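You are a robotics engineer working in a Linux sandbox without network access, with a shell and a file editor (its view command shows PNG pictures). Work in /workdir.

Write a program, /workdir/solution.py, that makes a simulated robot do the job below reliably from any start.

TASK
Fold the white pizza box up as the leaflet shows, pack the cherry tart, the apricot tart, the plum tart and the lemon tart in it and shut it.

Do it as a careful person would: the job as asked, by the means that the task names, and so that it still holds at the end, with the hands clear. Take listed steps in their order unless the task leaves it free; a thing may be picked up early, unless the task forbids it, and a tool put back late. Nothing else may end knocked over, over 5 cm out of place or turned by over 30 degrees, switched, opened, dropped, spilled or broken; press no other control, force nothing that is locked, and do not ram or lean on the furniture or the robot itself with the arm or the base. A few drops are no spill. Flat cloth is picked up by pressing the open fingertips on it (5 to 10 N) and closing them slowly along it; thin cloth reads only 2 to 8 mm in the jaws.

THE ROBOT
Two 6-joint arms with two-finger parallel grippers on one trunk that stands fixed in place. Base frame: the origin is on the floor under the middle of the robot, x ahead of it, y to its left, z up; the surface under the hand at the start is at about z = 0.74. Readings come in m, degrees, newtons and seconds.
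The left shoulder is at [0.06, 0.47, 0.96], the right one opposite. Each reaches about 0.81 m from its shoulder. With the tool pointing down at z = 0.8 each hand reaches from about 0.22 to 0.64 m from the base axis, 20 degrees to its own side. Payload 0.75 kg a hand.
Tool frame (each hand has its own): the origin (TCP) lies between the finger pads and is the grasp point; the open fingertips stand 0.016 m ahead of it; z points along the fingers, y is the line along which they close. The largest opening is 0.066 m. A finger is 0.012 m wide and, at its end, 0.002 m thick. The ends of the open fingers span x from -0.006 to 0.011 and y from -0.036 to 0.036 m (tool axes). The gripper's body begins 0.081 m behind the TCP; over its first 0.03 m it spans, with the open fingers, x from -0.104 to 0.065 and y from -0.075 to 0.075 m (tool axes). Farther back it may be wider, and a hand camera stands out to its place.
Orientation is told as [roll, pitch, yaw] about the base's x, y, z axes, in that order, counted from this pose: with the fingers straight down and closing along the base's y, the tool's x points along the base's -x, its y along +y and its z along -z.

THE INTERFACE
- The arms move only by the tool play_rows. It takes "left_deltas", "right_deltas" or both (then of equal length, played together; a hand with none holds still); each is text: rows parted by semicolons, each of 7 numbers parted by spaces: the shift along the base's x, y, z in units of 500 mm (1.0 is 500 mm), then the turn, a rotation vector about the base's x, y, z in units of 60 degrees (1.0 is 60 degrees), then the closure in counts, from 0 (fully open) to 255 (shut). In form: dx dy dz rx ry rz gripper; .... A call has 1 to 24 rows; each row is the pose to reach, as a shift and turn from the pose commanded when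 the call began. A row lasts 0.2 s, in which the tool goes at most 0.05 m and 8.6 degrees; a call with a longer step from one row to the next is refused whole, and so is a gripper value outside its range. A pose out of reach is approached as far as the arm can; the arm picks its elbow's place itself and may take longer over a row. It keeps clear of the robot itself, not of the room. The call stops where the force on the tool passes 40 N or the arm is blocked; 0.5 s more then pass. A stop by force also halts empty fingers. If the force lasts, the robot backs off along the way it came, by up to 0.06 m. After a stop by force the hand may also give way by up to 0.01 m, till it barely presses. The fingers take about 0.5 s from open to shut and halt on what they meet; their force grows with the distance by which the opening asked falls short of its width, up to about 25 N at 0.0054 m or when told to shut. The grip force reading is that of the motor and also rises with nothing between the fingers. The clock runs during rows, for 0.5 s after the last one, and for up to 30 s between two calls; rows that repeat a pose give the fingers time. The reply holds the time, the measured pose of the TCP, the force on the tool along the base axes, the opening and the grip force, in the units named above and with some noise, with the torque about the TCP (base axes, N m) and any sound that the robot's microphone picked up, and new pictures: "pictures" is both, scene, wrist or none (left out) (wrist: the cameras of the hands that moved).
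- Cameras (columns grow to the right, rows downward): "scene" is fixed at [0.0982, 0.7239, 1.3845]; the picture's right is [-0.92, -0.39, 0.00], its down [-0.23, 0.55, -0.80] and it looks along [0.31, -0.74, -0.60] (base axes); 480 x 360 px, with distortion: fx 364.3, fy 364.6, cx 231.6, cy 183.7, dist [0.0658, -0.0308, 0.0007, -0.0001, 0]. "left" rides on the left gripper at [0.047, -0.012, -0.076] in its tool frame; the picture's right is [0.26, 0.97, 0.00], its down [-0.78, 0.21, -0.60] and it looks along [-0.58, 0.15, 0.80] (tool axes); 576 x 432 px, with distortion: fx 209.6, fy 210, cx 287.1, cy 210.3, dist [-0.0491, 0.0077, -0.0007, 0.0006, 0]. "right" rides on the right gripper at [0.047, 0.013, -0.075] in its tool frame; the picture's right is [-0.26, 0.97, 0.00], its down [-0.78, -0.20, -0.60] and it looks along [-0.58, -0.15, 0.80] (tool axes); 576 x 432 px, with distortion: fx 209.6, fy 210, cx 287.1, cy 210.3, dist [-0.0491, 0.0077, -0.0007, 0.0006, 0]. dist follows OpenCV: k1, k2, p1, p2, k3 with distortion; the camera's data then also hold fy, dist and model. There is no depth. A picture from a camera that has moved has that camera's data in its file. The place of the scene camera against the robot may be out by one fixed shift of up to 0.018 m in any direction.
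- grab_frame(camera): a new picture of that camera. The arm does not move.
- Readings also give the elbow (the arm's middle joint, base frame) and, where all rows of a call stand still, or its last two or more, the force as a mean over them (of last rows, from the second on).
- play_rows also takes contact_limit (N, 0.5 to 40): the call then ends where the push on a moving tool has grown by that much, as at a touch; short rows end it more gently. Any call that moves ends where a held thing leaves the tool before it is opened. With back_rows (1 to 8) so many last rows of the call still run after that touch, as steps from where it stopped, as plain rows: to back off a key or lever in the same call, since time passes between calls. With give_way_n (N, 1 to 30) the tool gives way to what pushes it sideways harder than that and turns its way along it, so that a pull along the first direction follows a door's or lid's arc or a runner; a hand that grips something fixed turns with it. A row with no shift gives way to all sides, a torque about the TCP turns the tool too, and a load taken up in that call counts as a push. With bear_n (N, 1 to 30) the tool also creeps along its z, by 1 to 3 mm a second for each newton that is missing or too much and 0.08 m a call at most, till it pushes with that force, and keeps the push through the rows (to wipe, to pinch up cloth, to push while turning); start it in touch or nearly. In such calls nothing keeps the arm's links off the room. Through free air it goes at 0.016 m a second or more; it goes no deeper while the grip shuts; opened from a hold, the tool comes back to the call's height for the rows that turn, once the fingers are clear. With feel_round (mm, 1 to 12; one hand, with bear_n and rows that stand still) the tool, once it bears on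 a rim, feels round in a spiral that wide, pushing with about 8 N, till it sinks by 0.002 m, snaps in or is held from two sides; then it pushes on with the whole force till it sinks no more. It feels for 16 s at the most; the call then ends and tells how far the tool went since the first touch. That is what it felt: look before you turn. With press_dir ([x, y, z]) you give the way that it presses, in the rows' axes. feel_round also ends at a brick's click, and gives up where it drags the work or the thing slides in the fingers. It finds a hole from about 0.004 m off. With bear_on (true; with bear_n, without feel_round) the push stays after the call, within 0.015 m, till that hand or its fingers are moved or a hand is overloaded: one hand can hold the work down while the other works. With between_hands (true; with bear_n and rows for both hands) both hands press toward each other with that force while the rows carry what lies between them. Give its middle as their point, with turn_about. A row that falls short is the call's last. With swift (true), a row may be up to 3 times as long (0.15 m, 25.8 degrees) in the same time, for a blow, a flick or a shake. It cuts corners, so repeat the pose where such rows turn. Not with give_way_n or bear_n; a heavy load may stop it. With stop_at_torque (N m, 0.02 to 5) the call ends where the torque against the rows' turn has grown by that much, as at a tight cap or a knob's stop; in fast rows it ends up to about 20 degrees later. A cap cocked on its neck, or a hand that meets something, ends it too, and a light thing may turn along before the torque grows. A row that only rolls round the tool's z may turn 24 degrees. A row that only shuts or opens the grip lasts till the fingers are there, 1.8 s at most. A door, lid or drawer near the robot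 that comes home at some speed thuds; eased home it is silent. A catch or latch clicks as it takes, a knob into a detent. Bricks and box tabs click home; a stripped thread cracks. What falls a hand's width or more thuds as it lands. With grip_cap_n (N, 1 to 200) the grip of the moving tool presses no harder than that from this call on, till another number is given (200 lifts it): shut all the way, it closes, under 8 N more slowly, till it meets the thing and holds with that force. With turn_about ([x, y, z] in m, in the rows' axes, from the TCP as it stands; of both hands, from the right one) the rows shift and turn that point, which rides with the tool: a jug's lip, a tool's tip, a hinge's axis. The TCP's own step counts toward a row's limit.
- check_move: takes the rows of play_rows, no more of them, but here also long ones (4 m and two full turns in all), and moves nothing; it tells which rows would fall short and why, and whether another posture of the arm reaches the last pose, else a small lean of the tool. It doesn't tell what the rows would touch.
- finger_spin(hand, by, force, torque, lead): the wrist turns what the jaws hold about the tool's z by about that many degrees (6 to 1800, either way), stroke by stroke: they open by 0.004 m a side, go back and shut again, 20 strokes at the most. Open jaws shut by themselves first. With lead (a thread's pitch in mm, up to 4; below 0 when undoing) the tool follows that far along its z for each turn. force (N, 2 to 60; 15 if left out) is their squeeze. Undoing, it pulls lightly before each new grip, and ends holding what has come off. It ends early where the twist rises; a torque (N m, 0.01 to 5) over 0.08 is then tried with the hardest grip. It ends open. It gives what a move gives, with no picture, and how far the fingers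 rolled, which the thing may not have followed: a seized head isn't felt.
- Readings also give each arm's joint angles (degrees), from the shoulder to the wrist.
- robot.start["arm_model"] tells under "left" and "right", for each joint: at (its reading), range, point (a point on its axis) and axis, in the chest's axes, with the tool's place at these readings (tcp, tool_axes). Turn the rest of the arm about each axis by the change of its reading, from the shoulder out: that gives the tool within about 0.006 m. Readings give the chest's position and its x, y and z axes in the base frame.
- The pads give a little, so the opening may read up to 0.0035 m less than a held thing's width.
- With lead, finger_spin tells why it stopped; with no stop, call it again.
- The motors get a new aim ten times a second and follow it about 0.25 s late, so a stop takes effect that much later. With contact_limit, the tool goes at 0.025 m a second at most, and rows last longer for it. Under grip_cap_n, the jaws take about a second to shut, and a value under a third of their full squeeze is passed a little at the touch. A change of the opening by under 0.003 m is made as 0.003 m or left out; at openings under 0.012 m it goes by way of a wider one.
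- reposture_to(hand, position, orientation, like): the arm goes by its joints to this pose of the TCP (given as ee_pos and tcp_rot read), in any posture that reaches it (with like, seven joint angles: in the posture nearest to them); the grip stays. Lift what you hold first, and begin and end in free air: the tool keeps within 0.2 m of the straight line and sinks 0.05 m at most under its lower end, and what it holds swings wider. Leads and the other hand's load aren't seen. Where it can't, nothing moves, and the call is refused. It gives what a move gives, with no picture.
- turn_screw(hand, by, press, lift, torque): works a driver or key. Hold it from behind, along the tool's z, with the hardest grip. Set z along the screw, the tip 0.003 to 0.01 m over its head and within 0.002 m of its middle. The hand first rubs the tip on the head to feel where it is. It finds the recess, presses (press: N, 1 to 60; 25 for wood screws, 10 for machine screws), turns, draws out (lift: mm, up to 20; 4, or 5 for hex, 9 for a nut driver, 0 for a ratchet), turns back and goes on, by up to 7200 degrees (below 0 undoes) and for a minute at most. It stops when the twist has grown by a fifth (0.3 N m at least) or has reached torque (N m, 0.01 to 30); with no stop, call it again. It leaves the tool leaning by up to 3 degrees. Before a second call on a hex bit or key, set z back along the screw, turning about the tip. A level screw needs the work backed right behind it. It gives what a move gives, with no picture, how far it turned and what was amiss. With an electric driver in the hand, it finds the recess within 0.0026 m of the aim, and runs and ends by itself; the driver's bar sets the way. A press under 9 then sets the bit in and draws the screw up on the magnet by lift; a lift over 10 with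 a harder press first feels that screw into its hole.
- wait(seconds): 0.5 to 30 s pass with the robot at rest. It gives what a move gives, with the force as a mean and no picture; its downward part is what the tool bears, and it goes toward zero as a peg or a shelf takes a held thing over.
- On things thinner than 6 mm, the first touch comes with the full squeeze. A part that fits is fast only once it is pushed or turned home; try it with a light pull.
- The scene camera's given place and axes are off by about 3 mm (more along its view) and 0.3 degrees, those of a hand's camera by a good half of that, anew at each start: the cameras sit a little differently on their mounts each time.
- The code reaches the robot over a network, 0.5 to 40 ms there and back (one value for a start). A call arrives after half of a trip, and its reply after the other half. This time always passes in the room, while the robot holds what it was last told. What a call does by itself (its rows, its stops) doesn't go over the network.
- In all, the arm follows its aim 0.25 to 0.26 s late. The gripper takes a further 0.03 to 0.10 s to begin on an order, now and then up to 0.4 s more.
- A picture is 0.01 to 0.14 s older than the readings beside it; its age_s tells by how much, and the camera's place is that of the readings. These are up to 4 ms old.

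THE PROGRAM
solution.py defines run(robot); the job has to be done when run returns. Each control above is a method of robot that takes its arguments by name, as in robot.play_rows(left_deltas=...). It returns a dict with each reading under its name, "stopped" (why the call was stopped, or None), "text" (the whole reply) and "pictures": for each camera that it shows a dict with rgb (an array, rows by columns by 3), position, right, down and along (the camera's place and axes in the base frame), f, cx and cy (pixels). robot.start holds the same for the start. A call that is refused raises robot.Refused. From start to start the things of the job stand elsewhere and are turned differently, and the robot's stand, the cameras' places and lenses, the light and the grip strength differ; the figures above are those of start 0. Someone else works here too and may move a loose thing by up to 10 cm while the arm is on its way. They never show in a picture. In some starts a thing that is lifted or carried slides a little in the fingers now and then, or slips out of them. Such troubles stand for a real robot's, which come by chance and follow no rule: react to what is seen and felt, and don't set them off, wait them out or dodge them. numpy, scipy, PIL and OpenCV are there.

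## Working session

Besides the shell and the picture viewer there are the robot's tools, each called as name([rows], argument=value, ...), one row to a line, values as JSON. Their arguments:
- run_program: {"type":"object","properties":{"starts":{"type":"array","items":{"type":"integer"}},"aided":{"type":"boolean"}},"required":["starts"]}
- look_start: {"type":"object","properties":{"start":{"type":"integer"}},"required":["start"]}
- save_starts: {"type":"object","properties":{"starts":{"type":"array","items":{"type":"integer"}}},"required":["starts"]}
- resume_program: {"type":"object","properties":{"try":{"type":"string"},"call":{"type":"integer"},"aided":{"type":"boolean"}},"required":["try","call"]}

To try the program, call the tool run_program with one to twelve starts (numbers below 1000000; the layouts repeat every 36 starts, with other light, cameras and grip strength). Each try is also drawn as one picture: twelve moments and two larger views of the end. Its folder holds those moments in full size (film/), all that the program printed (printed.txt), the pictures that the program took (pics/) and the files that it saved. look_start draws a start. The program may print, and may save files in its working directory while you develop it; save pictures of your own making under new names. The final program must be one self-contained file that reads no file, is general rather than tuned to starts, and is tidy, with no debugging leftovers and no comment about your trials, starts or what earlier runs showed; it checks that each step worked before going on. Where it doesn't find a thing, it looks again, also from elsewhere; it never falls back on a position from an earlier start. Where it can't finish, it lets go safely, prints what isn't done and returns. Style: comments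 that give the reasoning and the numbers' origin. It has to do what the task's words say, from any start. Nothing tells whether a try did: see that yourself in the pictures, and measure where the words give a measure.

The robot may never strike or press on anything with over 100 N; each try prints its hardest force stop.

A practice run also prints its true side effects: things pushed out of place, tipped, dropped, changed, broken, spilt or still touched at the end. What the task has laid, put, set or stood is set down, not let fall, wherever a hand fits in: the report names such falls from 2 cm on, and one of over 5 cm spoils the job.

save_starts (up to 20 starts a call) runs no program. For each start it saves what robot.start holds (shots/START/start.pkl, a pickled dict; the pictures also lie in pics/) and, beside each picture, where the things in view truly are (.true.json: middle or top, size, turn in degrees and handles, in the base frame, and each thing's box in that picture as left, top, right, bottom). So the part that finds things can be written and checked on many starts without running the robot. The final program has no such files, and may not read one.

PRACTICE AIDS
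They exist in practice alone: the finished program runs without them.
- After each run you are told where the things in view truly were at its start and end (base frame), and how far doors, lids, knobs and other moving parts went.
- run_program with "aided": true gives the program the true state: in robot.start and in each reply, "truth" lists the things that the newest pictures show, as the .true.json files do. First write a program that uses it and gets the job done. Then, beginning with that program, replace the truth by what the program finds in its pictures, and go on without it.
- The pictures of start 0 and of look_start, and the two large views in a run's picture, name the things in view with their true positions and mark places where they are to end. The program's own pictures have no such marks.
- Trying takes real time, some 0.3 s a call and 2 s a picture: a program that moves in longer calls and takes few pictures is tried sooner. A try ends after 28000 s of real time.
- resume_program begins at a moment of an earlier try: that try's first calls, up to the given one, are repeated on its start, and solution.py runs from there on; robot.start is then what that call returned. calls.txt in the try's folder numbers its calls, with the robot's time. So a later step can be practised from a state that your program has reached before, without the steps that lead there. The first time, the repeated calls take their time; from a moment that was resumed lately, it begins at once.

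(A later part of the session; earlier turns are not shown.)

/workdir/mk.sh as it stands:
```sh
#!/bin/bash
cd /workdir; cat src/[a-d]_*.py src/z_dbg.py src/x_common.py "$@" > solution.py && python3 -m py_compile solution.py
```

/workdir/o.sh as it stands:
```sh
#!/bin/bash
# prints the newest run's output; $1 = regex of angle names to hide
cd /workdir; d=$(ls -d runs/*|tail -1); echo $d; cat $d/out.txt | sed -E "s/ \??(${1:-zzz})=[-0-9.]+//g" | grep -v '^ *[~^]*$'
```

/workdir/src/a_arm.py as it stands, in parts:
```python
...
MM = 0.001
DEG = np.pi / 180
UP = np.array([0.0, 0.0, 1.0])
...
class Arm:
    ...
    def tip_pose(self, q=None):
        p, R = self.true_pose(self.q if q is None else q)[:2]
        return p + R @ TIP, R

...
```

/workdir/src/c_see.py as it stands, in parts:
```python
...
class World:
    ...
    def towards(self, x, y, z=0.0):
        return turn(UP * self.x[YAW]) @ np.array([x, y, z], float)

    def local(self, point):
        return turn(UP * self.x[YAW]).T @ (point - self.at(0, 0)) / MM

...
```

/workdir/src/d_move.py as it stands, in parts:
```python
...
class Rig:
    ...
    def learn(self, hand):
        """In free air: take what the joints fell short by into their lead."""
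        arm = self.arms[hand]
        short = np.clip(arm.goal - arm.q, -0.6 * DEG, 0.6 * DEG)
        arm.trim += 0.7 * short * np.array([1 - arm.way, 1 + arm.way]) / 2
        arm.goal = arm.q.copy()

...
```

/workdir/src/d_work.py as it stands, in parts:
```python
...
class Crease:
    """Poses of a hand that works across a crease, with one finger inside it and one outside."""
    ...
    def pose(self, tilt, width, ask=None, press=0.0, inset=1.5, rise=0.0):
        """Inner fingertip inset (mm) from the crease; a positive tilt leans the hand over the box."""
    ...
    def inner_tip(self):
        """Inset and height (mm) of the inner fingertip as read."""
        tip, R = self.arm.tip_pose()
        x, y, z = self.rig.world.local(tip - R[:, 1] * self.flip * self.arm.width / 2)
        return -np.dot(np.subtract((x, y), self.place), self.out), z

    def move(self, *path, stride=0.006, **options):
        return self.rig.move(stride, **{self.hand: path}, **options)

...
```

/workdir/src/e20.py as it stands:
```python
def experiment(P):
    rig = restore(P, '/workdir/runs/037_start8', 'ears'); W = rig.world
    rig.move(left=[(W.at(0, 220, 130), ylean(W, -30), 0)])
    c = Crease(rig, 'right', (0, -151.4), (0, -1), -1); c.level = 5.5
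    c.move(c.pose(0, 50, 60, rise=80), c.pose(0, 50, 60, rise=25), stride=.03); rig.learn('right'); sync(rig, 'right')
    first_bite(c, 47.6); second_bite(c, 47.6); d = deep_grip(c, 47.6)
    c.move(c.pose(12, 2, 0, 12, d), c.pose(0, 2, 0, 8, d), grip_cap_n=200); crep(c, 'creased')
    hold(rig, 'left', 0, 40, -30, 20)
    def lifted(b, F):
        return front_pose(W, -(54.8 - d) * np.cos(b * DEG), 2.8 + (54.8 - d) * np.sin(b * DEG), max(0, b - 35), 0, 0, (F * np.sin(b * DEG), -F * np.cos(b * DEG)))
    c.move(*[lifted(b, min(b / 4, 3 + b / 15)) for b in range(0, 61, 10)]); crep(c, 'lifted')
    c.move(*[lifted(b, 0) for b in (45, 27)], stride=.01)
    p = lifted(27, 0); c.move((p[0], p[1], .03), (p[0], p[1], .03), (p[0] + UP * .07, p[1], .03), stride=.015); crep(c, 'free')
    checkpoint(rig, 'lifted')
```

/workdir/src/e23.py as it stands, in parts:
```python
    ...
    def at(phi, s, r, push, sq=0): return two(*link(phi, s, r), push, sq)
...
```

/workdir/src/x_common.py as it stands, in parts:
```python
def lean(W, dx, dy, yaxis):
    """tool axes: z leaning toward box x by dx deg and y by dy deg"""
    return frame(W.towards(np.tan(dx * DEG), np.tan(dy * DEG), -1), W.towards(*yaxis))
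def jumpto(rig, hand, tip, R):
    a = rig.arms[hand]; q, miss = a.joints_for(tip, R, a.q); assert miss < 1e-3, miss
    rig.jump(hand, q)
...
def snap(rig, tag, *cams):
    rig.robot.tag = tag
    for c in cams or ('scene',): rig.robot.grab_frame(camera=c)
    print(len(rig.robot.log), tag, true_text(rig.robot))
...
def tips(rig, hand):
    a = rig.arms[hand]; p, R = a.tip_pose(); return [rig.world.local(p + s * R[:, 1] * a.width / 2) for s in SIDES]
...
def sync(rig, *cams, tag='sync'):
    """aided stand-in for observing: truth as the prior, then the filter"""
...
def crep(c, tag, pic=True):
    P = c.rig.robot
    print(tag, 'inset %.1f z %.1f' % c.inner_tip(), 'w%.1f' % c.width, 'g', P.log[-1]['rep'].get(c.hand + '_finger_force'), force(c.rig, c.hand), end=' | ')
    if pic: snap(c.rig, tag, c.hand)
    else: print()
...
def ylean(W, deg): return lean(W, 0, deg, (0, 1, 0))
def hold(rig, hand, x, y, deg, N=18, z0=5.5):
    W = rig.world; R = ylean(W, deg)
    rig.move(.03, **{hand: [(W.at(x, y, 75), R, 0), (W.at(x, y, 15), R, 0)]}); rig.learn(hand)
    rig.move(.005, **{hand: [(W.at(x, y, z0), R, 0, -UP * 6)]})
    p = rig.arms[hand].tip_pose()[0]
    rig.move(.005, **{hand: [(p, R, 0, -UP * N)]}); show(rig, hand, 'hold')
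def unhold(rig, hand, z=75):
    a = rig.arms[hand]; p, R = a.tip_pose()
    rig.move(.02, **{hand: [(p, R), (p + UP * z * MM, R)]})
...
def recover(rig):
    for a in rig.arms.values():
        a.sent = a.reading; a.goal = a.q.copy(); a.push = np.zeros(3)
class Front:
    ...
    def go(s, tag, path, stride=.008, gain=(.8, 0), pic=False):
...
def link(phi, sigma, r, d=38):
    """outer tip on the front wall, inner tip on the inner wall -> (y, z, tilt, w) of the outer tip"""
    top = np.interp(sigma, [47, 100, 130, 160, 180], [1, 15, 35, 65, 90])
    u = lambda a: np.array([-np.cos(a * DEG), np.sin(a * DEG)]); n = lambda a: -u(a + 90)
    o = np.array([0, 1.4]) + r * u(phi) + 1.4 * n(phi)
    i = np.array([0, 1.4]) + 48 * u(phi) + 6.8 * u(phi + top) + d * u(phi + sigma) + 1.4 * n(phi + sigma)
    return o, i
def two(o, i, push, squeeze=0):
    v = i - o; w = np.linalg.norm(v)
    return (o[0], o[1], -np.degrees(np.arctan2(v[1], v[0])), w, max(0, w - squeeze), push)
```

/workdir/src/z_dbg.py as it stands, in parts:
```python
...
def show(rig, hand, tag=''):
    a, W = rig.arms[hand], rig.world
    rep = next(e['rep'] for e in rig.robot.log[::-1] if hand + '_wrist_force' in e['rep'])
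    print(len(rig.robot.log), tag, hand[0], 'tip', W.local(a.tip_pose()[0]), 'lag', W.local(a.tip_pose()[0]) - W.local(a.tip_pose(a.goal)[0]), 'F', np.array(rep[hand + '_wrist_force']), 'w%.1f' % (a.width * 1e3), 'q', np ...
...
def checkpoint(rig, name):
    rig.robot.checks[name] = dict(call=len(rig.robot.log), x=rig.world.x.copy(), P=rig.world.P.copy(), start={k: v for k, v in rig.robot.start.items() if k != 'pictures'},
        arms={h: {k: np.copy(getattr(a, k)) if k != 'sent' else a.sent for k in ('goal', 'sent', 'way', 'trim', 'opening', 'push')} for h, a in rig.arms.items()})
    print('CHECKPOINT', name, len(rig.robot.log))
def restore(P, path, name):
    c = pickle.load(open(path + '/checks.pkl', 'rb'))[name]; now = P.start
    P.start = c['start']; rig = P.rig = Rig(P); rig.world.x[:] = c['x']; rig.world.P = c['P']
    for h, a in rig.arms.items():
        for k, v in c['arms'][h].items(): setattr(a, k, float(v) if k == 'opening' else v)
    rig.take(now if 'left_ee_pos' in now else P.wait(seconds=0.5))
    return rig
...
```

```bash
cd /workdir
cat src/e16.py | head -40; grep -n "Crease(" src/e1[5-9].py src/e20.py; cat runs/035_start8/out.txt | cut -c1-200 | tail -8
```

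```text
def experiment(P):
    rig = restore(P, '/workdir/runs/026_start8', 'touch'); W = rig.world; a = rig.arms['right']
    s, y = 1, -60
    def pose(tilt, x, z, w, ask, N=0, Pl=0):   # x, z: inner fingertip
        R = frame(W.towards(s * np.sin(tilt * DEG), 0, -np.cos(tilt * DEG)), W.towards(-1, 0, 0)); out = -s * R[:, 1]
        return W.at(s * x, y, z) + out * w * MM / 2, R, ask * MM, W.towards(-s * Pl, 0, -N)
    def relook(z):
        rig.move(stride=.01, right=[pose(-2, 76, z + 20, 66, 66), pose(-2, 76, z, 66, 66)]); rig.learn('right'); W.loosen(6, 2); snap(rig, 'look', 'right'); adopt_truth(rig); print('q', rig.look('right')[0], W.x[PLACE] * 1e3)
    N = 22
    rig.move(stride=.004, right=[pose(-2.6, 80, 14, 66, 66), pose(-2.6, 86.5, 14, 56, 56), pose(-2.6, 86.5, 14, 56, 56)])
    rig.move(stride=.004, right=[pose(-2.6, 86.5, 3, 56, 56)]); z = tips(rig, 'right')[1][2]
    rig.move(stride=.004, right=[pose(-2.6, 86.5, z, 56, 56, N)]); print(tips(rig, 'right'))
    rig.move(grip_cap_n=8, right=[pose(-2.6, 86.5, z, 56, 0, N)] * 6); print(tips(rig, 'right'), P.log[-1]['rep']['right_finger_force']); snap(rig, 'pinch', 'right')
    for tilt, cap in ((5, 8), (10, 13), (15, 18), (20, 22), (27, 200), (35, 200), (45, 200), (55, 200)):
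        x = tips(rig, 'right')[1][0]
        rig.move(stride=.005, grip_cap_n=cap, right=[pose(tilt, x, z, a.width / MM, 0, N)]); print(tilt, tips(rig, 'right'), a.width, P.log[-1]['rep']['right_finger_force'], force(rig, 'right')); snap(rig, f't{tilt}', 'right')
        if a.width < .03: return
    w = a.width / MM
    rig.move(stride=.005, right=[pose(25, x, z, w, 0, N), pose(25, x, z, w, 0, 0)]); snap(rig, 'back', 'right')
    rig.move(grip_cap_n=200, right=[pose(25, x, z + 5, w, 66), pose(25, x, 45, 66, 66)]); snap(rig, 'released', 'right')
    checkpoint(rig, 'half')
    relook(40)
    rig.move(stride=.005, right=[pose(0, 82, 3, 66, 66)]); z = tips(rig, 'right')[1][2]; N = 10
    rig.move(stride=.004, right=[pose(0, 82, z, 66, 66, N)]); print(tips(rig, 'right'))
    for w in (54, 45, 36, 27, 18, 9, 0):
        rig.move(stride=.002, right=[pose((54 - w) / 5, 88, z, w + 3, w, N)]); print(w, tips(rig, 'right'), a.width, P.log[-1]['rep']['right_finger_force'], force(rig, 'right')); snap(rig, f'w{w}', 'right')
    checkpoint(rig, 'deep')
    for tilt in (25, 40, 50, 55, 60, 64):
        rig.move(stride=.005, right=[pose(tilt, 88, z, 3, 0, N)]); show(rig, 'right', tilt); snap(rig, f't{tilt}', 'right')
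    rig.move(stride=.008, right=[pose(0, 88, z, 3, 0, N), pose(0, 88, z, 3, 30), pose(0, 76, 60, 30, 30)]); snap(rig, 'released', 'right')
    checkpoint(rig, 'done')
src/e18.py:3:    c = Crease(rig, 'right', (91.5, -60), (1, 0), -1); c.level = 5.8
src/e18.py:7:    c = Crease(rig, 'right', (-91.5, -20), (-1, 0), 1); c.level = 5.8
src/e19.py:9:    c = Crease(rig, 'right', (0, -144.6), (0, -1), -1); c.level = 5.5
src/e20.py:4:    c = Crease(rig, 'right', (0, -151.4), (0, -1), -1); c.level = 5.5
released inset 4.0 z 29.0 w23.9 g 0.0 [ 0.  -0.5 -2. ] | 42 released box(419.0 -129.0 741.0 y-2.0 t0.0) side+=79.3 ?fe+=-0.9 ?be+=-1.0 side-=67.7
shallow inset -2.9 z 30.8 w1.9 g 30.5 [ 1.4  3.7 -0.5] | 44 shallow box(416.0 -125.0 743.0 y-3.0 t1.0) front=0.3 back=-0.6 side+=79.2 ?fe+=-0.9 ?be+=-1.0 side-=80.4
s48 inset 17.7 z 20.6 w1.9 g 31.5 [6.4 4.  7.7] | 46 s48 box(413.0 -126.0 741.0 y-2.0 t0.0) side+=79.2 fe+=-0.9 ?be+=-1.0 side-=137.2 fe-=-2.7 be-=-2.7
s52 inset 18.2 z 19.9 w1.9 g 31.0 [-2.5 -2.4  7.7] | 48 s52 box(413.0 -126.0 741.0 y-2.0 t0.0) side+=79.2 fe+=-0.9 ?be+=-1.0 side-=139.6 fe-=-6.5 be-=-6.6
s56 inset 18.9 z 19.1 w2.2 g 31.2 [-10.2  -8.8   9.4] | 50 s56 box(413.0 -126.0 741.0 y-2.0 t0.0) side+=79.2 fe+=-0.9 ?be+=-1.0 side-=142.0 fe-=-11.2 be-=-11.4
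done inset 2.6 z 81.3 w23.9 g 0.0 [ 3.4  4.5 -1.7] | 53 done box(414.0 -126.0 741.0 y-2.0 t0.0) ?side+=79.2 ?fe+=-0.9 ?be+=-1.0 side-=79.6 fe-=-0.9 be-=-1.0
55 sync q0.94 off [-0.8  7.1] yaw-1.8 box(414.0 -126.0 741.0 y-2.0 t0.0) ?side+=79.2 ?fe+=-0.9 ?be+=-1.0 side-=79.6 fe-=-0.9 be-=-1.0
CHECKPOINT near 55
```

```bash
cd /workdir && cat > src/e24.py <<'E'
def experiment(P):
    rig = restore(P, '/workdir/runs/035_start8', 'near'); W = rig.world
    c = Crease(rig, 'right', (-91.5, -20), (-1, 0), 1); c.level = 5.8
    d = 48; N = 14
    c.move(c.pose(0, 66, 66, 0, d, 70), c.pose(0, 66, 66, 0, d, 8), stride=.015)
    c.move(c.pose(0, 66, 66, 6, d)); crep(c, 'down'); c.level = c.inner_tip()[1]
    c.move(c.pose(0, 66, 66, N, d), c.pose(35, 66, 66, N, d), stride=.008); crep(c, 't35')
    for w in (50, 38, 30, 24):
        c.move(*[c.pose(35, v, v, N, d) for v in np.linspace(c.width, w, 4)]); crep(c, f'w{w}')
    for t in (28, 21, 14, 7):
        c.move(c.pose(t, c.width, c.width, N + 4, d)); crep(c, f't{t}')
    c.move(c.pose(30, c.width, c.width, N, d))
    c.move(*[c.pose(30, v, v, N, d) for v in np.linspace(c.width, 66, 6)]); crep(c, 'opened')
    c.move(c.pose(0, 66, 66, N, d), c.pose(0, 66, 66, 0, d, 70), stride=.012); crep(c, 'rest')
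E
./mk.sh src/e24.py
```

```text
(no output)
```

resume_program(try="035_start8", call=99, aided=true)

```text
start 8: the program ran to its end; ended at 148 s after 12 calls; force stops 1, the hardest at 40 N; side effects: tart box left side is still touched; picture: runs/043_start8/film.png
truly, at the start (base frame, m): white pizza box middle [0.41, -0.125, 0.741], turned -2.0 degrees; cherry tart middle [0.361, 0.388, 0.751], turned -47.0 degrees; white pizza box inside top [0.41, -0.123, 0.743], turned -2.0 degrees; apricot tart middle [0.45, -0.415, 0.751], turned 57.0 degrees; plum tart middle [0.538, 0.393, 0.751], turned 169.0 degrees; lemon tart middle [0.56, -0.455, 0.751], turned -56.0 degrees; white pizza box inner wall middle [0.403, -0.3, 0.741], turned to 0.0 degrees (shut 90.0, open 0.0); white pizza box wall top middle [0.404, -0.273, 0.741], turned to -0.0 degrees (shut 90.0, open 0.0); white pizza box front wall middle [0.405, -0.246, 0.741], turned to -0.0 degrees (shut 90.0, open 0.0); white pizza box right front ear middle [0.52, -0.252, 0.741], turned to -0.0 degrees (shut 90.0, open 0.0); white pizza box left front ear middle [0.289, -0.243, 0.741], turned to -0.0 degrees (shut 90.0, open 0.0); white pizza box left back ear middle [0.299, -0.001, 0.741], turned to 0.0 degrees (shut 90.0, open 0.0); white pizza box left lid wing middle [0.313, 0.118, 0.741], turned to 0.0 degrees (shut 90.0, open 0.0); white pizza box back wall middle [0.414, -0.004, 0.741], turned to -0.0 degrees (shut 90.0, open 0.0); white pizza box lid middle [0.418, 0.111, 0.741], turned to 0.0 degrees (shut 90.0, open 0.0); white pizza box right side middle [0.525, -0.129, 0.741], turned to 0.0 degrees (shut 90.0, open 0.0)
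truly, at the end (base frame, m): white pizza box middle [0.415, -0.125, 0.741], turned -2.0 degrees; cherry tart middle [0.361, 0.388, 0.751], turned -47.0 degrees; white pizza box inside top [0.415, -0.123, 0.743], turned -2.0 degrees; apricot tart middle [0.45, -0.415, 0.751], turned 57.0 degrees; plum tart middle [0.538, 0.393, 0.751], turned 169.0 degrees; lemon tart middle [0.56, -0.455, 0.751], turned -56.0 degrees; white pizza box left side middle [0.343, -0.122, 0.757], turned to 141.6 degrees (shut 90.0, open 0.0); white pizza box left front ear middle [0.334, -0.244, 0.762], turned to -13.5 degrees (shut 90.0, open 0.0); white pizza box front wall middle [0.411, -0.245, 0.742], turned to 0.2 degrees (shut 90.0, open 0.0); white pizza box left back ear middle [0.343, -0.003, 0.761], turned to -13.6 degrees (shut 90.0, open 0.0); white pizza box wall top middle [0.41, -0.273, 0.742], turned to -0.0 degrees (shut 90.0, open 0.0); white pizza box back wall middle [0.419, -0.004, 0.741], turned to 0.0 degrees (shut 90.0, open 0.0); white pizza box right side middle [0.511, -0.128, 0.765], turned to 79.2 degrees (shut 90.0, open 0.0); white pizza box lid flap middle [0.427, 0.222, 0.742], turned to 0.0 degrees (shut 90.0, open 0.0); white pizza box inner wall middle [0.409, -0.3, 0.742], turned to -0.0 degrees (shut 90.0, open 0.0); white pizza box right front ear middle [0.507, -0.25, 0.765], turned to -0.9 degrees (shut 90.0, open 0.0)
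truly, parts that move: white pizza box inner wall turns from 90 (shut) to 0 (open) degrees: 0 at the start, 0 to 0 on the way, -0 at the end; white pizza box wall top turns from 90 (shut) to 0 (open) degrees: -0 at the start, -0 to -0 on the way, -0 at the end; white pizza box front wall turns from 90 (shut) to 0 (open) degrees: -0 at the start, -0 to 0.2 on the way, 0.2 at the end; white pizza box right front ear turns from 90 (shut) to 0 (open) degrees: -0 at the start, -0.9 to -0 on the way, -0.9 at the end; white pizza box left front ear turns from 90 (shut) to 0 (open) degrees: -0 at the start, -13.5 to -0 on the way, -13.5 at the end; white pizza box left back ear turns from 90 (shut) to 0 (open) degrees: 0 at the start, -13.6 to 0 on the way, -13.6 at the end; white pizza box left lid wing turns from 90 (shut) to 0 (open) degrees: 0 at the start, 0 to 0 on the way, 0 at the end; white pizza box back wall turns from 90 (shut) to 0 (open) degrees: -0 at the start, -0 to 0.1 on the way, 0 at the end
```

```bash
cd /workdir && ./o.sh 'flap|wing.|side\+|.e\+'
```

```text
runs/043_start8
down inset 46.7 z 5.2 w65.7 g 0.0 [-7.4 -8.2  3.3] | 3 down box(414.0 -126.0 741.0 y-2.0 t0.0) side-=79.5 fe-=-0.9 be-=-1.0
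t35 inset 47.8 z 6.3 w64.5 g 0.1 [ 0.4  0.6 11.9] | 5 t35 box(414.0 -126.0 741.0 y-2.0 t0.0) side-=92.2 fe-=-0.9 be-=-1.0
w50 inset 44.8 z 6.1 w48.4 g 0.0 [-8.9 -8.2 16.3] | 7 w50 box(414.0 -126.0 741.0 y-2.0 t0.0) side-=109.3 fe-=-0.9 be-=-1.0
w38 inset 44.4 z 6.1 w38.7 g 0.1 [-9.  -7.9 19.6] | 9 w38 box(414.0 -126.0 741.0 y-2.0 t0.0) side-=121.6 fe-=-0.9 be-=-1.0
w30 inset 44.3 z 6.4 w31.0 g 0.1 [ 2.6  1.3 18. ] | 11 w30 box(414.0 -125.0 741.0 y-2.0 t0.0) side-=134.6 fe-=-0.9 be-=-1.0
12 STOPPED stopped in row 6 (right hand): the force on the tool passed its limit at 40 N (the readings are from after the stop); the commanded pose is now the measured one
Traceback (most recent call last):
  File "solution.py", line 781, in run
    try: experiment(P)
  File "solution.py", line 943, in experiment
    c.move(*[c.pose(35, v, v, N, d) for v in np.linspace(c.width, w, 4)]); crep(c, f'w{w}')
  File "solution.py", line 716, in move
    return self.rig.move(stride, **{self.hand: path}, **options)
  File "solution.py", line 671, in move
    return self.play({hand: self.track(hand, path, stride) for hand, path in paths.items() if path}, **options)
  File "solution.py", line 649, in play
    raise Halted(reply["stopped"] or "out of reach")
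<run_path>.Halted: stopped in row 6 (right hand): the force on the tool passed its limit at 40 N (the readings are from after the stop); the commanded pose is now the measured one
```

```bash
cd /workdir && cat > src/e25.py <<'E'
def experiment(P):
    rig = restore(P, '/workdir/runs/035_start8', 'near'); W = rig.world; recover(rig); a = rig.arms['right']
    c = Crease(rig, 'right', (-91.5, -20), (-1, 0), 1); c.level = 5.2
    print(tips(rig, 'right'))
    def outer(tilt, w, N, dx=0):
        o = W.at(*tips(rig, 'right')[0 if tips(rig, 'right')[0][0] < tips(rig, 'right')[1][0] else 1]); R = c.pose(tilt, w)[1]
        return o - R[:, 1] * w / 2 * MM + W.towards(dx, 0) * MM, R, w * MM, -UP * N
    w = c.width; a.opening = a.width
    c.move(outer(20, w, 6)); crep(c, 't20')
    for N in (10, 15, 20, 25):
        c.move(outer(20, w, N, 1)); print(tips(rig, 'right')); crep(c, f'N{N}')
    c.move(outer(20, w, 0), c.pose(20, w, w, 0, 25, 30), c.pose(0, w, w, 0, 5, 80), stride=.012); crep(c, 'rest')
E
./mk.sh src/e25.py
```

```text
(no output)
```

resume_program(try="043_start8", call=111, aided=true)

```text
start 8: the program ran to its end; ended at 159 s after 12 calls; force stops 1, the hardest at 40 N; side effects: none; picture: runs/044_start8/film.png
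truly, at the start (base frame, m): white pizza box middle [0.41, -0.125, 0.741], turned -2.0 degrees; cherry tart middle [0.361, 0.388, 0.751], turned -47.0 degrees; white pizza box inside top [0.41, -0.123, 0.743], turned -2.0 degrees; apricot tart middle [0.45, -0.415, 0.751], turned 57.0 degrees; plum tart middle [0.538, 0.393, 0.751], turned 169.0 degrees; lemon tart middle [0.56, -0.455, 0.751], turned -56.0 degrees; white pizza box inner wall middle [0.403, -0.3, 0.741], turned to 0.0 degrees (shut 90.0, open 0.0); white pizza box wall top middle [0.404, -0.273, 0.741], turned to -0.0 degrees (shut 90.0, open 0.0); white pizza box front wall middle [0.405, -0.246, 0.741], turned to -0.0 degrees (shut 90.0, open 0.0); white pizza box right front ear middle [0.52, -0.252, 0.741], turned to -0.0 degrees (shut 90.0, open 0.0); white pizza box left front ear middle [0.289, -0.243, 0.741], turned to -0.0 degrees (shut 90.0, open 0.0); white pizza box left back ear middle [0.299, -0.001, 0.741], turned to 0.0 degrees (shut 90.0, open 0.0); white pizza box left lid wing middle [0.313, 0.118, 0.741], turned to 0.0 degrees (shut 90.0, open 0.0); white pizza box back wall middle [0.414, -0.004, 0.741], turned to -0.0 degrees (shut 90.0, open 0.0); white pizza box lid middle [0.418, 0.111, 0.741], turned to 0.0 degrees (shut 90.0, open 0.0); white pizza box right side middle [0.525, -0.129, 0.741], turned to 0.0 degrees (shut 90.0, open 0.0)
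truly, at the end (base frame, m): white pizza box middle [0.449, -0.116, 0.742], turned 2.0 degrees; cherry tart middle [0.361, 0.388, 0.751], turned -47.0 degrees; white pizza box inside top [0.449, -0.114, 0.743], turned 2.0 degrees; apricot tart middle [0.45, -0.415, 0.751], turned 57.0 degrees; plum tart middle [0.538, 0.393, 0.751], turned 169.0 degrees; lemon tart middle [0.56, -0.455, 0.751], turned -56.0 degrees; white pizza box left side middle [0.352, -0.119, 0.765], turned to 77.1 degrees (shut 90.0, open 0.0); white pizza box left front ear middle [0.356, -0.241, 0.765], turned to -0.0 degrees (shut 90.0, open 0.0); white pizza box left back ear middle [0.348, 0.001, 0.765], turned to 0.1 degrees (shut 90.0, open 0.0); white pizza box lid flap middle [0.438, 0.231, 0.741], turned to 0.0 degrees (shut 90.0, open 0.0); white pizza box lid middle [0.441, 0.121, 0.741], turned to 0.0 degrees (shut 90.0, open 0.0); white pizza box left lid wing middle [0.336, 0.12, 0.742], turned to 0.1 degrees (shut 90.0, open 0.0); white pizza box front wall middle [0.453, -0.236, 0.742], turned to 0.1 degrees (shut 90.0, open 0.0); white pizza box back wall middle [0.445, 0.005, 0.741], turned to -0.0 degrees (shut 90.0, open 0.0); white pizza box wall top middle [0.454, -0.264, 0.742], turned to -0.0 degrees (shut 90.0, open 0.0); white pizza box inner wall middle [0.454, -0.291, 0.742], turned to -0.0 degrees (shut 90.0, open 0.0)
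truly, parts that move: white pizza box inner wall turns from 90 (shut) to 0 (open) degrees: 0 at the start, 0 to 0 on the way, -0 at the end; white pizza box wall top turns from 90 (shut) to 0 (open) degrees: -0 at the start, -0 to -0 on the way, -0 at the end; white pizza box front wall turns from 90 (shut) to 0 (open) degrees: -0 at the start, -0 to 0.2 on the way, 0.1 at the end; white pizza box right front ear turns from 90 (shut) to 0 (open) degrees: -0 at the start, -0.9 to -0 on the way, -0.9 at the end; white pizza box left front ear turns from 90 (shut) to 0 (open) degrees: -0 at the start, -13.5 to -0 on the way, -0 at the end; white pizza box left back ear turns from 90 (shut) to 0 (open) degrees: 0 at the start, -13.6 to 0.1 on the way, 0.1 at the end; white pizza box left lid wing turns from 90 (shut) to 0 (open) degrees: 0 at the start, 0 to 0.1 on the way, 0.1 at the end; white pizza box back wall turns from 90 (shut) to 0 (open) degrees: -0 at the start, -0 to 0.1 on the way, -0 at the end
```

```bash
cd /workdir && ./o.sh 'flap|wing.|side\+|.e\+'
```

```text
runs/044_start8
[array([-49. , -20.4,   7.2]), array([-69.2, -20.4,  22.1])]
t20 inset 48.5 z 16.6 w24.2 g 0.4 [ 9.4  8.6 -1.5] | 2 t20 box(444.0 -118.0 742.0 y2.0 t0.0) side-=93.6
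[array([-40.2, -17.6,  16.1]), array([-63. , -17.8,  24.2])]
N10 inset 51.3 z 16.1 w24.2 g 0.3 [ 1.9  0.9 -0.2] | 4 N10 box(450.0 -117.0 742.0 y2.0 t0.0) side-=90.1
[array([-38.2, -18.6,  10.5]), array([-61. , -18.7,  18.7])]
N15 inset 53.3 z 10.5 w24.2 g 0.5 [ 9.6  9.4 -1.3] | 6 N15 box(454.0 -116.0 741.0 y3.0 t0.0) side-=90.0
[array([-37.7, -19. ,   5.8]), array([-61.3, -19.1,  14.3])]
N20 inset 53.8 z 5.8 w25.1 g 0.1 [4.6 5.  8.2] | 8 N20 box(455.0 -116.0 741.0 y3.0 t0.0) side-=89.7
[array([-37.7, -18.9,   5.6]), array([-61.3, -19. ,  14. ])]
N25 inset 53.8 z 5.6 w25.1 g 0.1 [-12.  -12.6  16.3] | 10 N25 box(455.0 -116.0 741.0 y3.0 t0.0) side-=89.6
rest inset 10.4 z 94.8 w26.0 g 0.1 [ 3.   3.6 -1.3] | 12 rest box(449.0 -116.0 742.0 y2.0 t0.0) side-=77.1
```

```bash
cd /workdir && cat > src/e26.py <<'E'
def experiment(P):
    rig = restore(P, '/workdir/runs/035_start8', 'near'); W = rig.world; a = rig.arms['right']
    c = Crease(rig, 'right', (-91.5, -40), (-1, 0), 1); c.level = 5.2
    def on(t, r, N=0, off=3.5):
        p = c.pose(0, 0, 0, 0, -r * np.cos(t * DEG) - off * np.sin(t * DEG), r * np.sin(t * DEG) - off * np.cos(t * DEG) - 1.4)
        return p[:3] + (W.towards(np.sin(t * DEG), 0, np.cos(t * DEG)) * N,)
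    c.move(c.pose(0, 0, 0, 0, -32, 80), stride=.02)
    p, R = rig.arms['left'].tip_pose(); print(W.local(p))
    jumpto(rig, 'left', W.at(0, 180, 120), ylean(W, -30))
    hold(rig, 'left', 0, 120, -30, 20)
    c.move(c.pose(0, 0, 0, 0, -32, 36), stride=.02); rig.learn('right')
    c.move(*[on(t, 38, (t - 70) / 15) for t in range(70, 136, 8)], stride=.01); crep(c, 't134')
    for t, N in ((142, 6), (148, 10), (154, 15), (160, 20)):
        try: c.move(on(t, 40, N))
        except Halted: recover(rig)
        crep(c, f't{t}')
    c.move(*[on(t, 40, (t - 70) / 15) for t in range(140, 60, -10)], c.pose(0, 0, 0, 0, -32, 80), stride=.012); crep(c, 'rest')
E
./mk.sh src/e26.py
```

```text
(no output)
```

resume_program(try="035_start8", call=99, aided=true)

```text
start 8: the program ran to its end; ended at 155 s after 18 calls; force stops 1, the hardest at 40 N; side effects: tart box back is still touched; picture: runs/045_start8/film.png
truly, at the start (base frame, m): white pizza box middle [0.41, -0.125, 0.741], turned -2.0 degrees; cherry tart middle [0.361, 0.388, 0.751], turned -47.0 degrees; white pizza box inside top [0.41, -0.123, 0.743], turned -2.0 degrees; apricot tart middle [0.45, -0.415, 0.751], turned 57.0 degrees; plum tart middle [0.538, 0.393, 0.751], turned 169.0 degrees; lemon tart middle [0.56, -0.455, 0.751], turned -56.0 degrees; white pizza box inner wall middle [0.403, -0.3, 0.741], turned to 0.0 degrees (shut 90.0, open 0.0); white pizza box wall top middle [0.404, -0.273, 0.741], turned to -0.0 degrees (shut 90.0, open 0.0); white pizza box front wall middle [0.405, -0.246, 0.741], turned to -0.0 degrees (shut 90.0, open 0.0); white pizza box right front ear middle [0.52, -0.252, 0.741], turned to -0.0 degrees (shut 90.0, open 0.0); white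 pizza box left front ear middle [0.289, -0.243, 0.741], turned to -0.0 degrees (shut 90.0, open 0.0); white pizza box left back ear middle [0.299, -0.001, 0.741], turned to 0.0 degrees (shut 90.0, open 0.0); white pizza box left lid wing middle [0.313, 0.118, 0.741], turned to 0.0 degrees (shut 90.0, open 0.0); white pizza box back wall middle [0.414, -0.004, 0.741], turned to -0.0 degrees (shut 90.0, open 0.0); white pizza box lid middle [0.418, 0.111, 0.741], turned to 0.0 degrees (shut 90.0, open 0.0); white pizza box right side middle [0.525, -0.129, 0.741], turned to 0.0 degrees (shut 90.0, open 0.0)
truly, at the end (base frame, m): white pizza box middle [0.416, -0.127, 0.741], turned -1.0 degrees; cherry tart middle [0.361, 0.388, 0.751], turned -47.0 degrees; white pizza box inside top [0.416, -0.125, 0.743], turned -1.0 degrees; apricot tart middle [0.45, -0.415, 0.751], turned 57.0 degrees; plum tart middle [0.538, 0.393, 0.751], turned 169.0 degrees; lemon tart middle [0.56, -0.455, 0.751], turned -56.0 degrees; white pizza box back wall middle [0.419, -0.006, 0.741], turned to 0.0 degrees (shut 90.0, open 0.0); white pizza box left side middle [0.319, -0.124, 0.765], turned to 76.8 degrees (shut 90.0, open 0.0); white pizza box right back ear middle [0.515, -0.009, 0.765], turned to -1.0 degrees (shut 90.0, open 0.0); white pizza box left back ear middle [0.319, -0.004, 0.764], turned to -6.8 degrees (shut 90.0, open 0.0); white pizza box lid middle [0.422, 0.109, 0.741], turned to 0.0 degrees (shut 90.0, open 0.0); white pizza box left front ear middle [0.312, -0.246, 0.764], turned to -7.0 degrees (shut 90.0, open 0.0); white pizza box left lid wing middle [0.316, 0.115, 0.742], turned to 0.0 degrees (shut 90.0, open 0.0); white pizza box right lid wing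 middle [0.528, 0.11, 0.742], turned to 0.2 degrees (shut 90.0, open 0.0); white pizza box right side middle [0.512, -0.129, 0.765], turned to 79.2 degrees (shut 90.0, open 0.0); white pizza box front wall middle [0.413, -0.248, 0.742], turned to 0.2 degrees (shut 90.0, open 0.0)
truly, parts that move: white pizza box inner wall turns from 90 (shut) to 0 (open) degrees: 0 at the start, 0 to 0 on the way, -0 at the end; white pizza box wall top turns from 90 (shut) to 0 (open) degrees: -0 at the start, -0 to -0 on the way, -0 at the end; white pizza box front wall turns from 90 (shut) to 0 (open) degrees: -0 at the start, -0 to 0.2 on the way, 0.2 at the end; white pizza box right front ear turns from 90 (shut) to 0 (open) degrees: -0 at the start, -0 to -0 on the way, -0 at the end; white pizza box left front ear turns from 90 (shut) to 0 (open) degrees: -0 at the start, -22.5 to -0 on the way, -7 at the end; white pizza box left back ear turns from 90 (shut) to 0 (open) degrees: 0 at the start, -22.8 to 0 on the way, -6.8 at the end; white pizza box left lid wing turns from 90 (shut) to 0 (open) degrees: 0 at the start, 0 to 0 on the way, 0 at the end; white pizza box back wall turns from 90 (shut) to 0 (open) degrees: -0 at the start, -0 to -0 on the way, 0 at the end
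```

```bash
cd /workdir && ./o.sh 'flap|wing.|side\+|.e\+'
```

```text
runs/045_start8
[-20.1 331.  153.4]
5 hold l tip [ -0.3 120.4   7.9] lag [ 0.1  0.4 -0.1] F [-4.1  2.7 16.6] w0.0 q [43. 51. 74. 40. 41. 20.]
t134 inset 24.0 z 33.1 w0.0 g 23.9 [-3.8 -1.6  0.2] | 8 t134 box(414.0 -127.0 741.0 y-2.0 t0.0) side-=132.5 fe-=-0.9 be-=-1.0
t142 inset 27.9 z 31.0 w0.0 g 23.8 [0.3 6.1 3.9] | 10 t142 box(414.0 -127.0 741.0 y-2.0 t0.0) side-=137.9 fe-=-3.6 be-=-4.1
t148 inset 29.5 z 29.5 w0.0 g 23.9 [-13.3  -7.4   8.4] | 12 t148 box(414.0 -127.0 741.0 y-2.0 t0.0) side-=140.9 fe-=-8.6 be-=-8.8
t154 inset 31.2 z 27.5 w0.0 g 24.3 [-16.7 -10.8  15.8] | 14 t154 box(414.0 -127.0 741.0 y-2.0 t0.0) side-=144.5 fe-=-16.2 be-=-16.4
15 STOPPED stopped in row 3 (right hand): the force on the tool passed its limit at 40 N (the readings are from after the stop); the commanded pose is now the measured one
t160 inset 32.1 z 26.4 w0.0 g 23.6 [3.2 4.1 4.2] | 16 t160 box(414.0 -127.0 741.0 y-2.0 t0.0) side-=146.5 fe-=-22.5 be-=-22.8
rest inset -30.8 z 92.1 w0.0 g 24.5 [-3.5 -6.5 -2.9] | 18 rest box(416.0 -127.0 741.0 y-1.0 t0.0) side-=76.8 fe-=-7.0 be-=-6.8
```

```bash
cd /workdir
cat > src/e27.py <<'E'
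def experiment(P):
    rig = restore(P, '/workdir/runs/042_start8', 'flat'); W = rig.world; r = rig.arms['right']
    p, R = r.tip_pose()
    rig.move(.005, right=[(p + W.towards(0, 1) * MM, R, r.opening, -UP * 9)]); snap(rig, 'relax', 'left')
    unhold(rig, 'left', 80); snap(rig, 'free', 'left')
    R = ylean(W, -30)
    rig.move(.03, left=[(W.at(-130, 30, 85), R, 0), (W.at(-125, 30, 40), R, 0)]); rig.learn('left')
    for x, f in ((-101, 1.5), (-97, 3), (-96, 5)):
        rig.move(.006, left=[(W.at(x, 30, 40), R, 0, W.towards(f, 0))]); show(rig, 'left'); snap(rig, 'near', 'left', 'right')
    rig.move(.02, left=[(W.at(-125, 30, 40), R, 0), (W.at(-125, 30, 90), R, 0)]); snap(rig, 'left it', 'left', 'right')
    checkpoint(rig, 'near')
    R = lean(W, 15, -35, (0, 1, 0))
    rig.move(.03, left=[(W.at(128, 50, 90), R, 0), (W.at(128, 50, 40), R, 0)]); rig.learn('left')
    for x, f in ((105, 1.5), (101, 3), (100, 6)):
        rig.move(.006, left=[(W.at(x, 50, 40), R, 0, W.towards(-f, 0))]); show(rig, 'left'); snap(rig, 'far', 'left', 'right')
    checkpoint(rig, 'far')
E
./mk.sh src/e27.py
```

```text
(no output)
```

resume_program(try="042_start8", call=193, aided=true)

```text
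start 8: the program ran to its end; ended at 297 s after 27 calls; force stops 0; side effects: tart box front is still touched; tart box inner is still touched; tart box right side is still touched; picture: runs/046_start8/film.png
truly, at the start (base frame, m): white pizza box middle [0.41, -0.125, 0.741], turned -2.0 degrees; cherry tart middle [0.361, 0.388, 0.751], turned -47.0 degrees; white pizza box inside top [0.41, -0.123, 0.743], turned -2.0 degrees; apricot tart middle [0.45, -0.415, 0.751], turned 57.0 degrees; plum tart middle [0.538, 0.393, 0.751], turned 169.0 degrees; lemon tart middle [0.56, -0.455, 0.751], turned -56.0 degrees; white pizza box inner wall middle [0.403, -0.3, 0.741], turned to 0.0 degrees (shut 90.0, open 0.0); white pizza box wall top middle [0.404, -0.273, 0.741], turned to -0.0 degrees (shut 90.0, open 0.0); white pizza box front wall middle [0.405, -0.246, 0.741], turned to -0.0 degrees (shut 90.0, open 0.0); white pizza box right front ear middle [0.52, -0.252, 0.741], turned to -0.0 degrees (shut 90.0, open 0.0); white pizza box left front ear middle [0.289, -0.243, 0.741], turned to -0.0 degrees (shut 90.0, open 0.0); white pizza box left back ear middle [0.299, -0.001, 0.741], turned to 0.0 degrees (shut 90.0, open 0.0); white pizza box left lid wing middle [0.313, 0.118, 0.741], turned to 0.0 degrees (shut 90.0, open 0.0); white pizza box back wall middle [0.414, -0.004, 0.741], turned to -0.0 degrees (shut 90.0, open 0.0); white pizza box lid middle [0.418, 0.111, 0.741], turned to 0.0 degrees (shut 90.0, open 0.0); white pizza box right side middle [0.525, -0.129, 0.741], turned to 0.0 degrees (shut 90.0, open 0.0)
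truly, at the end (base frame, m): white pizza box middle [0.407, -0.066, 0.741], turned 0.0 degrees; cherry tart middle [0.361, 0.388, 0.751], turned -47.0 degrees; white pizza box inside top [0.407, -0.064, 0.743], turned 0.0 degrees; apricot tart middle [0.45, -0.415, 0.751], turned 57.0 degrees; plum tart middle [0.538, 0.393, 0.751], turned 169.0 degrees; lemon tart middle [0.56, -0.455, 0.751], turned -56.0 degrees; white pizza box inner wall middle [0.407, -0.137, 0.797], turned to 79.0 degrees (shut 90.0, open 0.0); white pizza box wall top middle [0.407, -0.162, 0.793], turned to 8.1 degrees (shut 90.0, open 0.0); white pizza box front wall middle [0.407, -0.162, 0.766], turned to 90.5 degrees (shut 90.0, open 0.0); white pizza box right back ear middle [0.473, 0.035, 0.765], turned to 73.2 degrees (shut 90.0, open 0.0); white pizza box right side middle [0.498, -0.067, 0.766], turned to 92.0 degrees (shut 90.0, open 0.0); white pizza box right front ear middle [0.468, -0.16, 0.765], turned to 90.0 degrees (shut 90.0, open 0.0); white pizza box back wall middle [0.408, 0.055, 0.741], turned to 0.0 degrees (shut 90.0, open 0.0); white pizza box left side middle [0.313, -0.065, 0.765], turned to 82.8 degrees (shut 90.0, open 0.0); white pizza box left back ear middle [0.34, 0.035, 0.769], turned to 74.9 degrees (shut 90.0, open 0.0); white pizza box right lid wing middle [0.515, 0.173, 0.742], turned to 0.2 degrees (shut 90.0, open 0.0)
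truly, parts that move: white pizza box inner wall turns from 90 (shut) to 0 (open) degrees: 0 at the start, 0 to 79 on the way, 79 at the end; white pizza box wall top turns from 90 (shut) to 0 (open) degrees: -0 at the start, -0 to 8.1 on the way, 8.1 at the end; white pizza box front wall turns from 90 (shut) to 0 (open) degrees: -0 at the start, -0 to 90.5 on the way, 90.5 at the end; white pizza box right front ear turns from 90 (shut) to 0 (open) degrees: -0 at the start, -0 to 102.2 on the way, 90 at the end; white pizza box left front ear turns from 90 (shut) to 0 (open) degrees: -0 at the start, -0 to 101.2 on the way, 90.3 at the end; white pizza box left back ear turns from 90 (shut) to 0 (open) degrees: 0 at the start, 0 to 74.9 on the way, 74.9 at the end; white pizza box left lid wing turns from 90 (shut) to 0 (open) degrees: 0 at the start, 0 to 0 on the way, 0 at the end; white pizza box back wall turns from 90 (shut) to 0 (open) degrees: -0 at the start, -0 to 0.1 on the way, 0 at the end
```

```bash
cd /workdir && ./o.sh 'flap|wing.|be.'
```

```text
runs/046_start8
2 relax box(408.0 -64.0 741.0 y0.0 t0.0) front=90.2 top=6.5 inner=76.8 side+=75.9 fe+=100.9 side-=76.1 fe-=99.9
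4 free box(408.0 -64.0 741.0 y0.0 t0.0) front=90.2 top=6.8 inner=77.1 side+=76.1 fe+=101.0 side-=76.3 fe-=99.9
6  l tip [-102.1   30.7   37.9] lag [-1.1  0.7 -2.1] F [-1.6 -0.2 -1.9] w0.0 q [55. 39. 91. 39. 31. 32.]
8 near box(408.0 -64.0 741.0 y0.0 t0.0) front=90.0 top=7.1 inner=77.9 side+=76.3 fe+=100.8 side-=90.5 fe-=89.6
9  l tip [-97.   31.4  39.1] lag [-0.   1.4 -0.9] F [-9.   9.9 -0.8] w0.0 q [55. 39. 91. 39. 31. 32.]
11 near box(410.0 -65.0 741.0 y-1.0 t0.0) front=90.1 top=7.5 inner=77.7 side+=76.5 fe+=100.9 side-=92.0 fe-=89.7
12  l tip [-93.5  32.2  39.9] lag [ 2.5  2.2 -0.1] F [-5.1  3.5  0.2] w0.0 q [55. 39. 90. 40. 31. 31.]
14 near box(412.0 -66.0 741.0 y-2.0 t0.0) front=90.1 top=7.5 inner=78.0 side+=76.6 fe+=100.7 side-=92.0 fe-=89.7
17 left it box(412.0 -66.0 741.0 y-2.0 t0.0) front=90.1 top=7.5 inner=78.3 side+=76.7 fe+=100.6 side-=85.0 fe-=89.8
CHECKPOINT near 17
19  l tip [110.5  50.1  44.3] lag [5.5 0.1 4.3] F [ 19.7 -11.2  -0.9] w0.0 q [39. 54. 62. 36. 35. 17.]
21 far box(410.0 -66.0 741.0 y-2.0 t0.0) front=90.3 top=7.7 inner=78.9 side+=92.0 fe+=89.8 side-=83.0 ?fe-=89.8
22  l tip [105.3  50.7  44.9] lag [4.3 0.7 4.9] F [4.5 0.1 2.3] w0.0 q [39. 53. 64. 36. 35. 16.]
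24 far box(408.0 -66.0 741.0 y0.0 t0.0) front=90.5 top=8.0 inner=78.9 side+=92.0 fe+=90.0 side-=82.8 ?fe-=89.8
25  l tip [104.9  50.7  44.9] lag [4.9 0.7 4.9] F [4.3 3.  2.7] w0.0 q [39. 53. 64. 36. 35. 17.]
27 far box(407.0 -66.0 741.0 y0.0 t0.0) front=90.5 top=8.1 inner=79.0 side+=92.0 fe+=90.0 side-=82.8 ?fe-=89.8
CHECKPOINT far 27
```

```bash
cd /workdir && cat > src/e28.py <<'E'
def experiment(P):
    rig = restore(P, '/workdir/runs/046_start8', 'far'); W = rig.world
    sync(rig, 'right', 'left')
    print(tips(rig, 'right'))
    F = Front(rig); F.N = 0; F.bias[:] = -1.5, 0
    def at(phi, s, r, push, sq=0): return two(*link(phi, s, r), push, sq)
    for s, r, f in ((100, 38, 6), (112, 36, 8), (124, 33, 8), (136, 28, 8), (148, 23, 8), (160, 17, 8), (170, 14, 8), (180, 12, 8)):
        F.go(f's{s}', [at(89, s - 6, r, (0, f)), at(89, s, r, (0, f))], .005, gain=(.5, 0), pic=True)
        if s == 124: checkpoint(rig, 's124')
    checkpoint(rig, 's180')
    p = at(89, 180, 12, (0, 8)); F.go('pinch', [p[:4] + (0, p[5])] * 4, pic=True)
    checkpoint(rig, 'pinched')
    F.go('open', [p[:4] + (24, (0, 0))] * 3, pic=True)
E
./mk.sh src/e28.py
```

```text
(no output)
```

resume_program(try="046_start8", call=220, aided=true)

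```text
start 8: the program ran to its end; ended at 317 s after 32 calls; force stops 0; side effects: tart box front is still touched; tart box inner is still touched; picture: runs/047_start8/film.png
truly, at the start (base frame, m): white pizza box middle [0.41, -0.125, 0.741], turned -2.0 degrees; cherry tart middle [0.361, 0.388, 0.751], turned -47.0 degrees; white pizza box inside top [0.41, -0.123, 0.743], turned -2.0 degrees; apricot tart middle [0.45, -0.415, 0.751], turned 57.0 degrees; plum tart middle [0.538, 0.393, 0.751], turned 169.0 degrees; lemon tart middle [0.56, -0.455, 0.751], turned -56.0 degrees; white pizza box inner wall middle [0.403, -0.3, 0.741], turned to 0.0 degrees (shut 90.0, open 0.0); white pizza box wall top middle [0.404, -0.273, 0.741], turned to -0.0 degrees (shut 90.0, open 0.0); white pizza box front wall middle [0.405, -0.246, 0.741], turned to -0.0 degrees (shut 90.0, open 0.0); white pizza box right front ear middle [0.52, -0.252, 0.741], turned to -0.0 degrees (shut 90.0, open 0.0); white pizza box left front ear middle [0.289, -0.243, 0.741], turned to -0.0 degrees (shut 90.0, open 0.0); white pizza box left back ear middle [0.299, -0.001, 0.741], turned to 0.0 degrees (shut 90.0, open 0.0); white pizza box left lid wing middle [0.313, 0.118, 0.741], turned to 0.0 degrees (shut 90.0, open 0.0); white pizza box back wall middle [0.414, -0.004, 0.741], turned to -0.0 degrees (shut 90.0, open 0.0); white pizza box lid middle [0.418, 0.111, 0.741], turned to 0.0 degrees (shut 90.0, open 0.0); white pizza box right side middle [0.525, -0.129, 0.741], turned to 0.0 degrees (shut 90.0, open 0.0)
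truly, at the end (base frame, m): white pizza box middle [0.407, -0.074, 0.742], turned 1.0 degrees; cherry tart middle [0.361, 0.388, 0.751], turned -47.0 degrees; white pizza box inside top [0.407, -0.073, 0.743], turned 1.0 degrees; apricot tart middle [0.45, -0.415, 0.751], turned 57.0 degrees; plum tart middle [0.538, 0.393, 0.751], turned 169.0 degrees; lemon tart middle [0.56, -0.455, 0.751], turned -56.0 degrees; white pizza box inner wall middle [0.408, -0.158, 0.773], turned to 115.7 degrees (shut 90.0, open 0.0); white pizza box wall top middle [0.408, -0.169, 0.792], turned to 42.2 degrees (shut 90.0, open 0.0); white pizza box front wall middle [0.408, -0.171, 0.766], turned to 89.5 degrees (shut 90.0, open 0.0); white pizza box right front ear middle [0.472, -0.167, 0.767], turned to 89.6 degrees (shut 90.0, open 0.0); white pizza box right back ear middle [0.474, 0.027, 0.767], turned to 73.0 degrees (shut 90.0, open 0.0); white pizza box right side middle [0.5, -0.073, 0.766], turned to 86.9 degrees (shut 90.0, open 0.0); white pizza box back wall middle [0.406, 0.046, 0.741], turned to 0.0 degrees (shut 90.0, open 0.0); white pizza box left side middle [0.315, -0.075, 0.766], turned to 86.9 degrees (shut 90.0, open 0.0); white pizza box left back ear middle [0.34, 0.025, 0.767], turned to 74.6 degrees (shut 90.0, open 0.0); white pizza box right lid wing middle [0.511, 0.166, 0.742], turned to 0.2 degrees (shut 90.0, open 0.0)
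truly, parts that move: white pizza box inner wall turns from 90 (shut) to 0 (open) degrees: 0 at the start, 0 to 125.1 on the way, 115.7 at the end; white pizza box wall top turns from 90 (shut) to 0 (open) degrees: -0 at the start, -0 to 57.9 on the way, 42.2 at the end; white pizza box front wall turns from 90 (shut) to 0 (open) degrees: -0 at the start, -0 to 90.6 on the way, 89.5 at the end; white pizza box right front ear turns from 90 (shut) to 0 (open) degrees: -0 at the start, -0 to 102.2 on the way, 89.6 at the end; white pizza box left front ear turns from 90 (shut) to 0 (open) degrees: -0 at the start, -0 to 101.1 on the way, 90.6 at the end; white pizza box left back ear turns from 90 (shut) to 0 (open) degrees: 0 at the start, 0 to 74.9 on the way, 74.6 at the end; white pizza box left lid wing turns from 90 (shut) to 0 (open) degrees: 0 at the start, 0 to 0 on the way, 0 at the end; white pizza box back wall turns from 90 (shut) to 0 (open) degrees: -0 at the start, -0 to 0.1 on the way, 0 at the end
```

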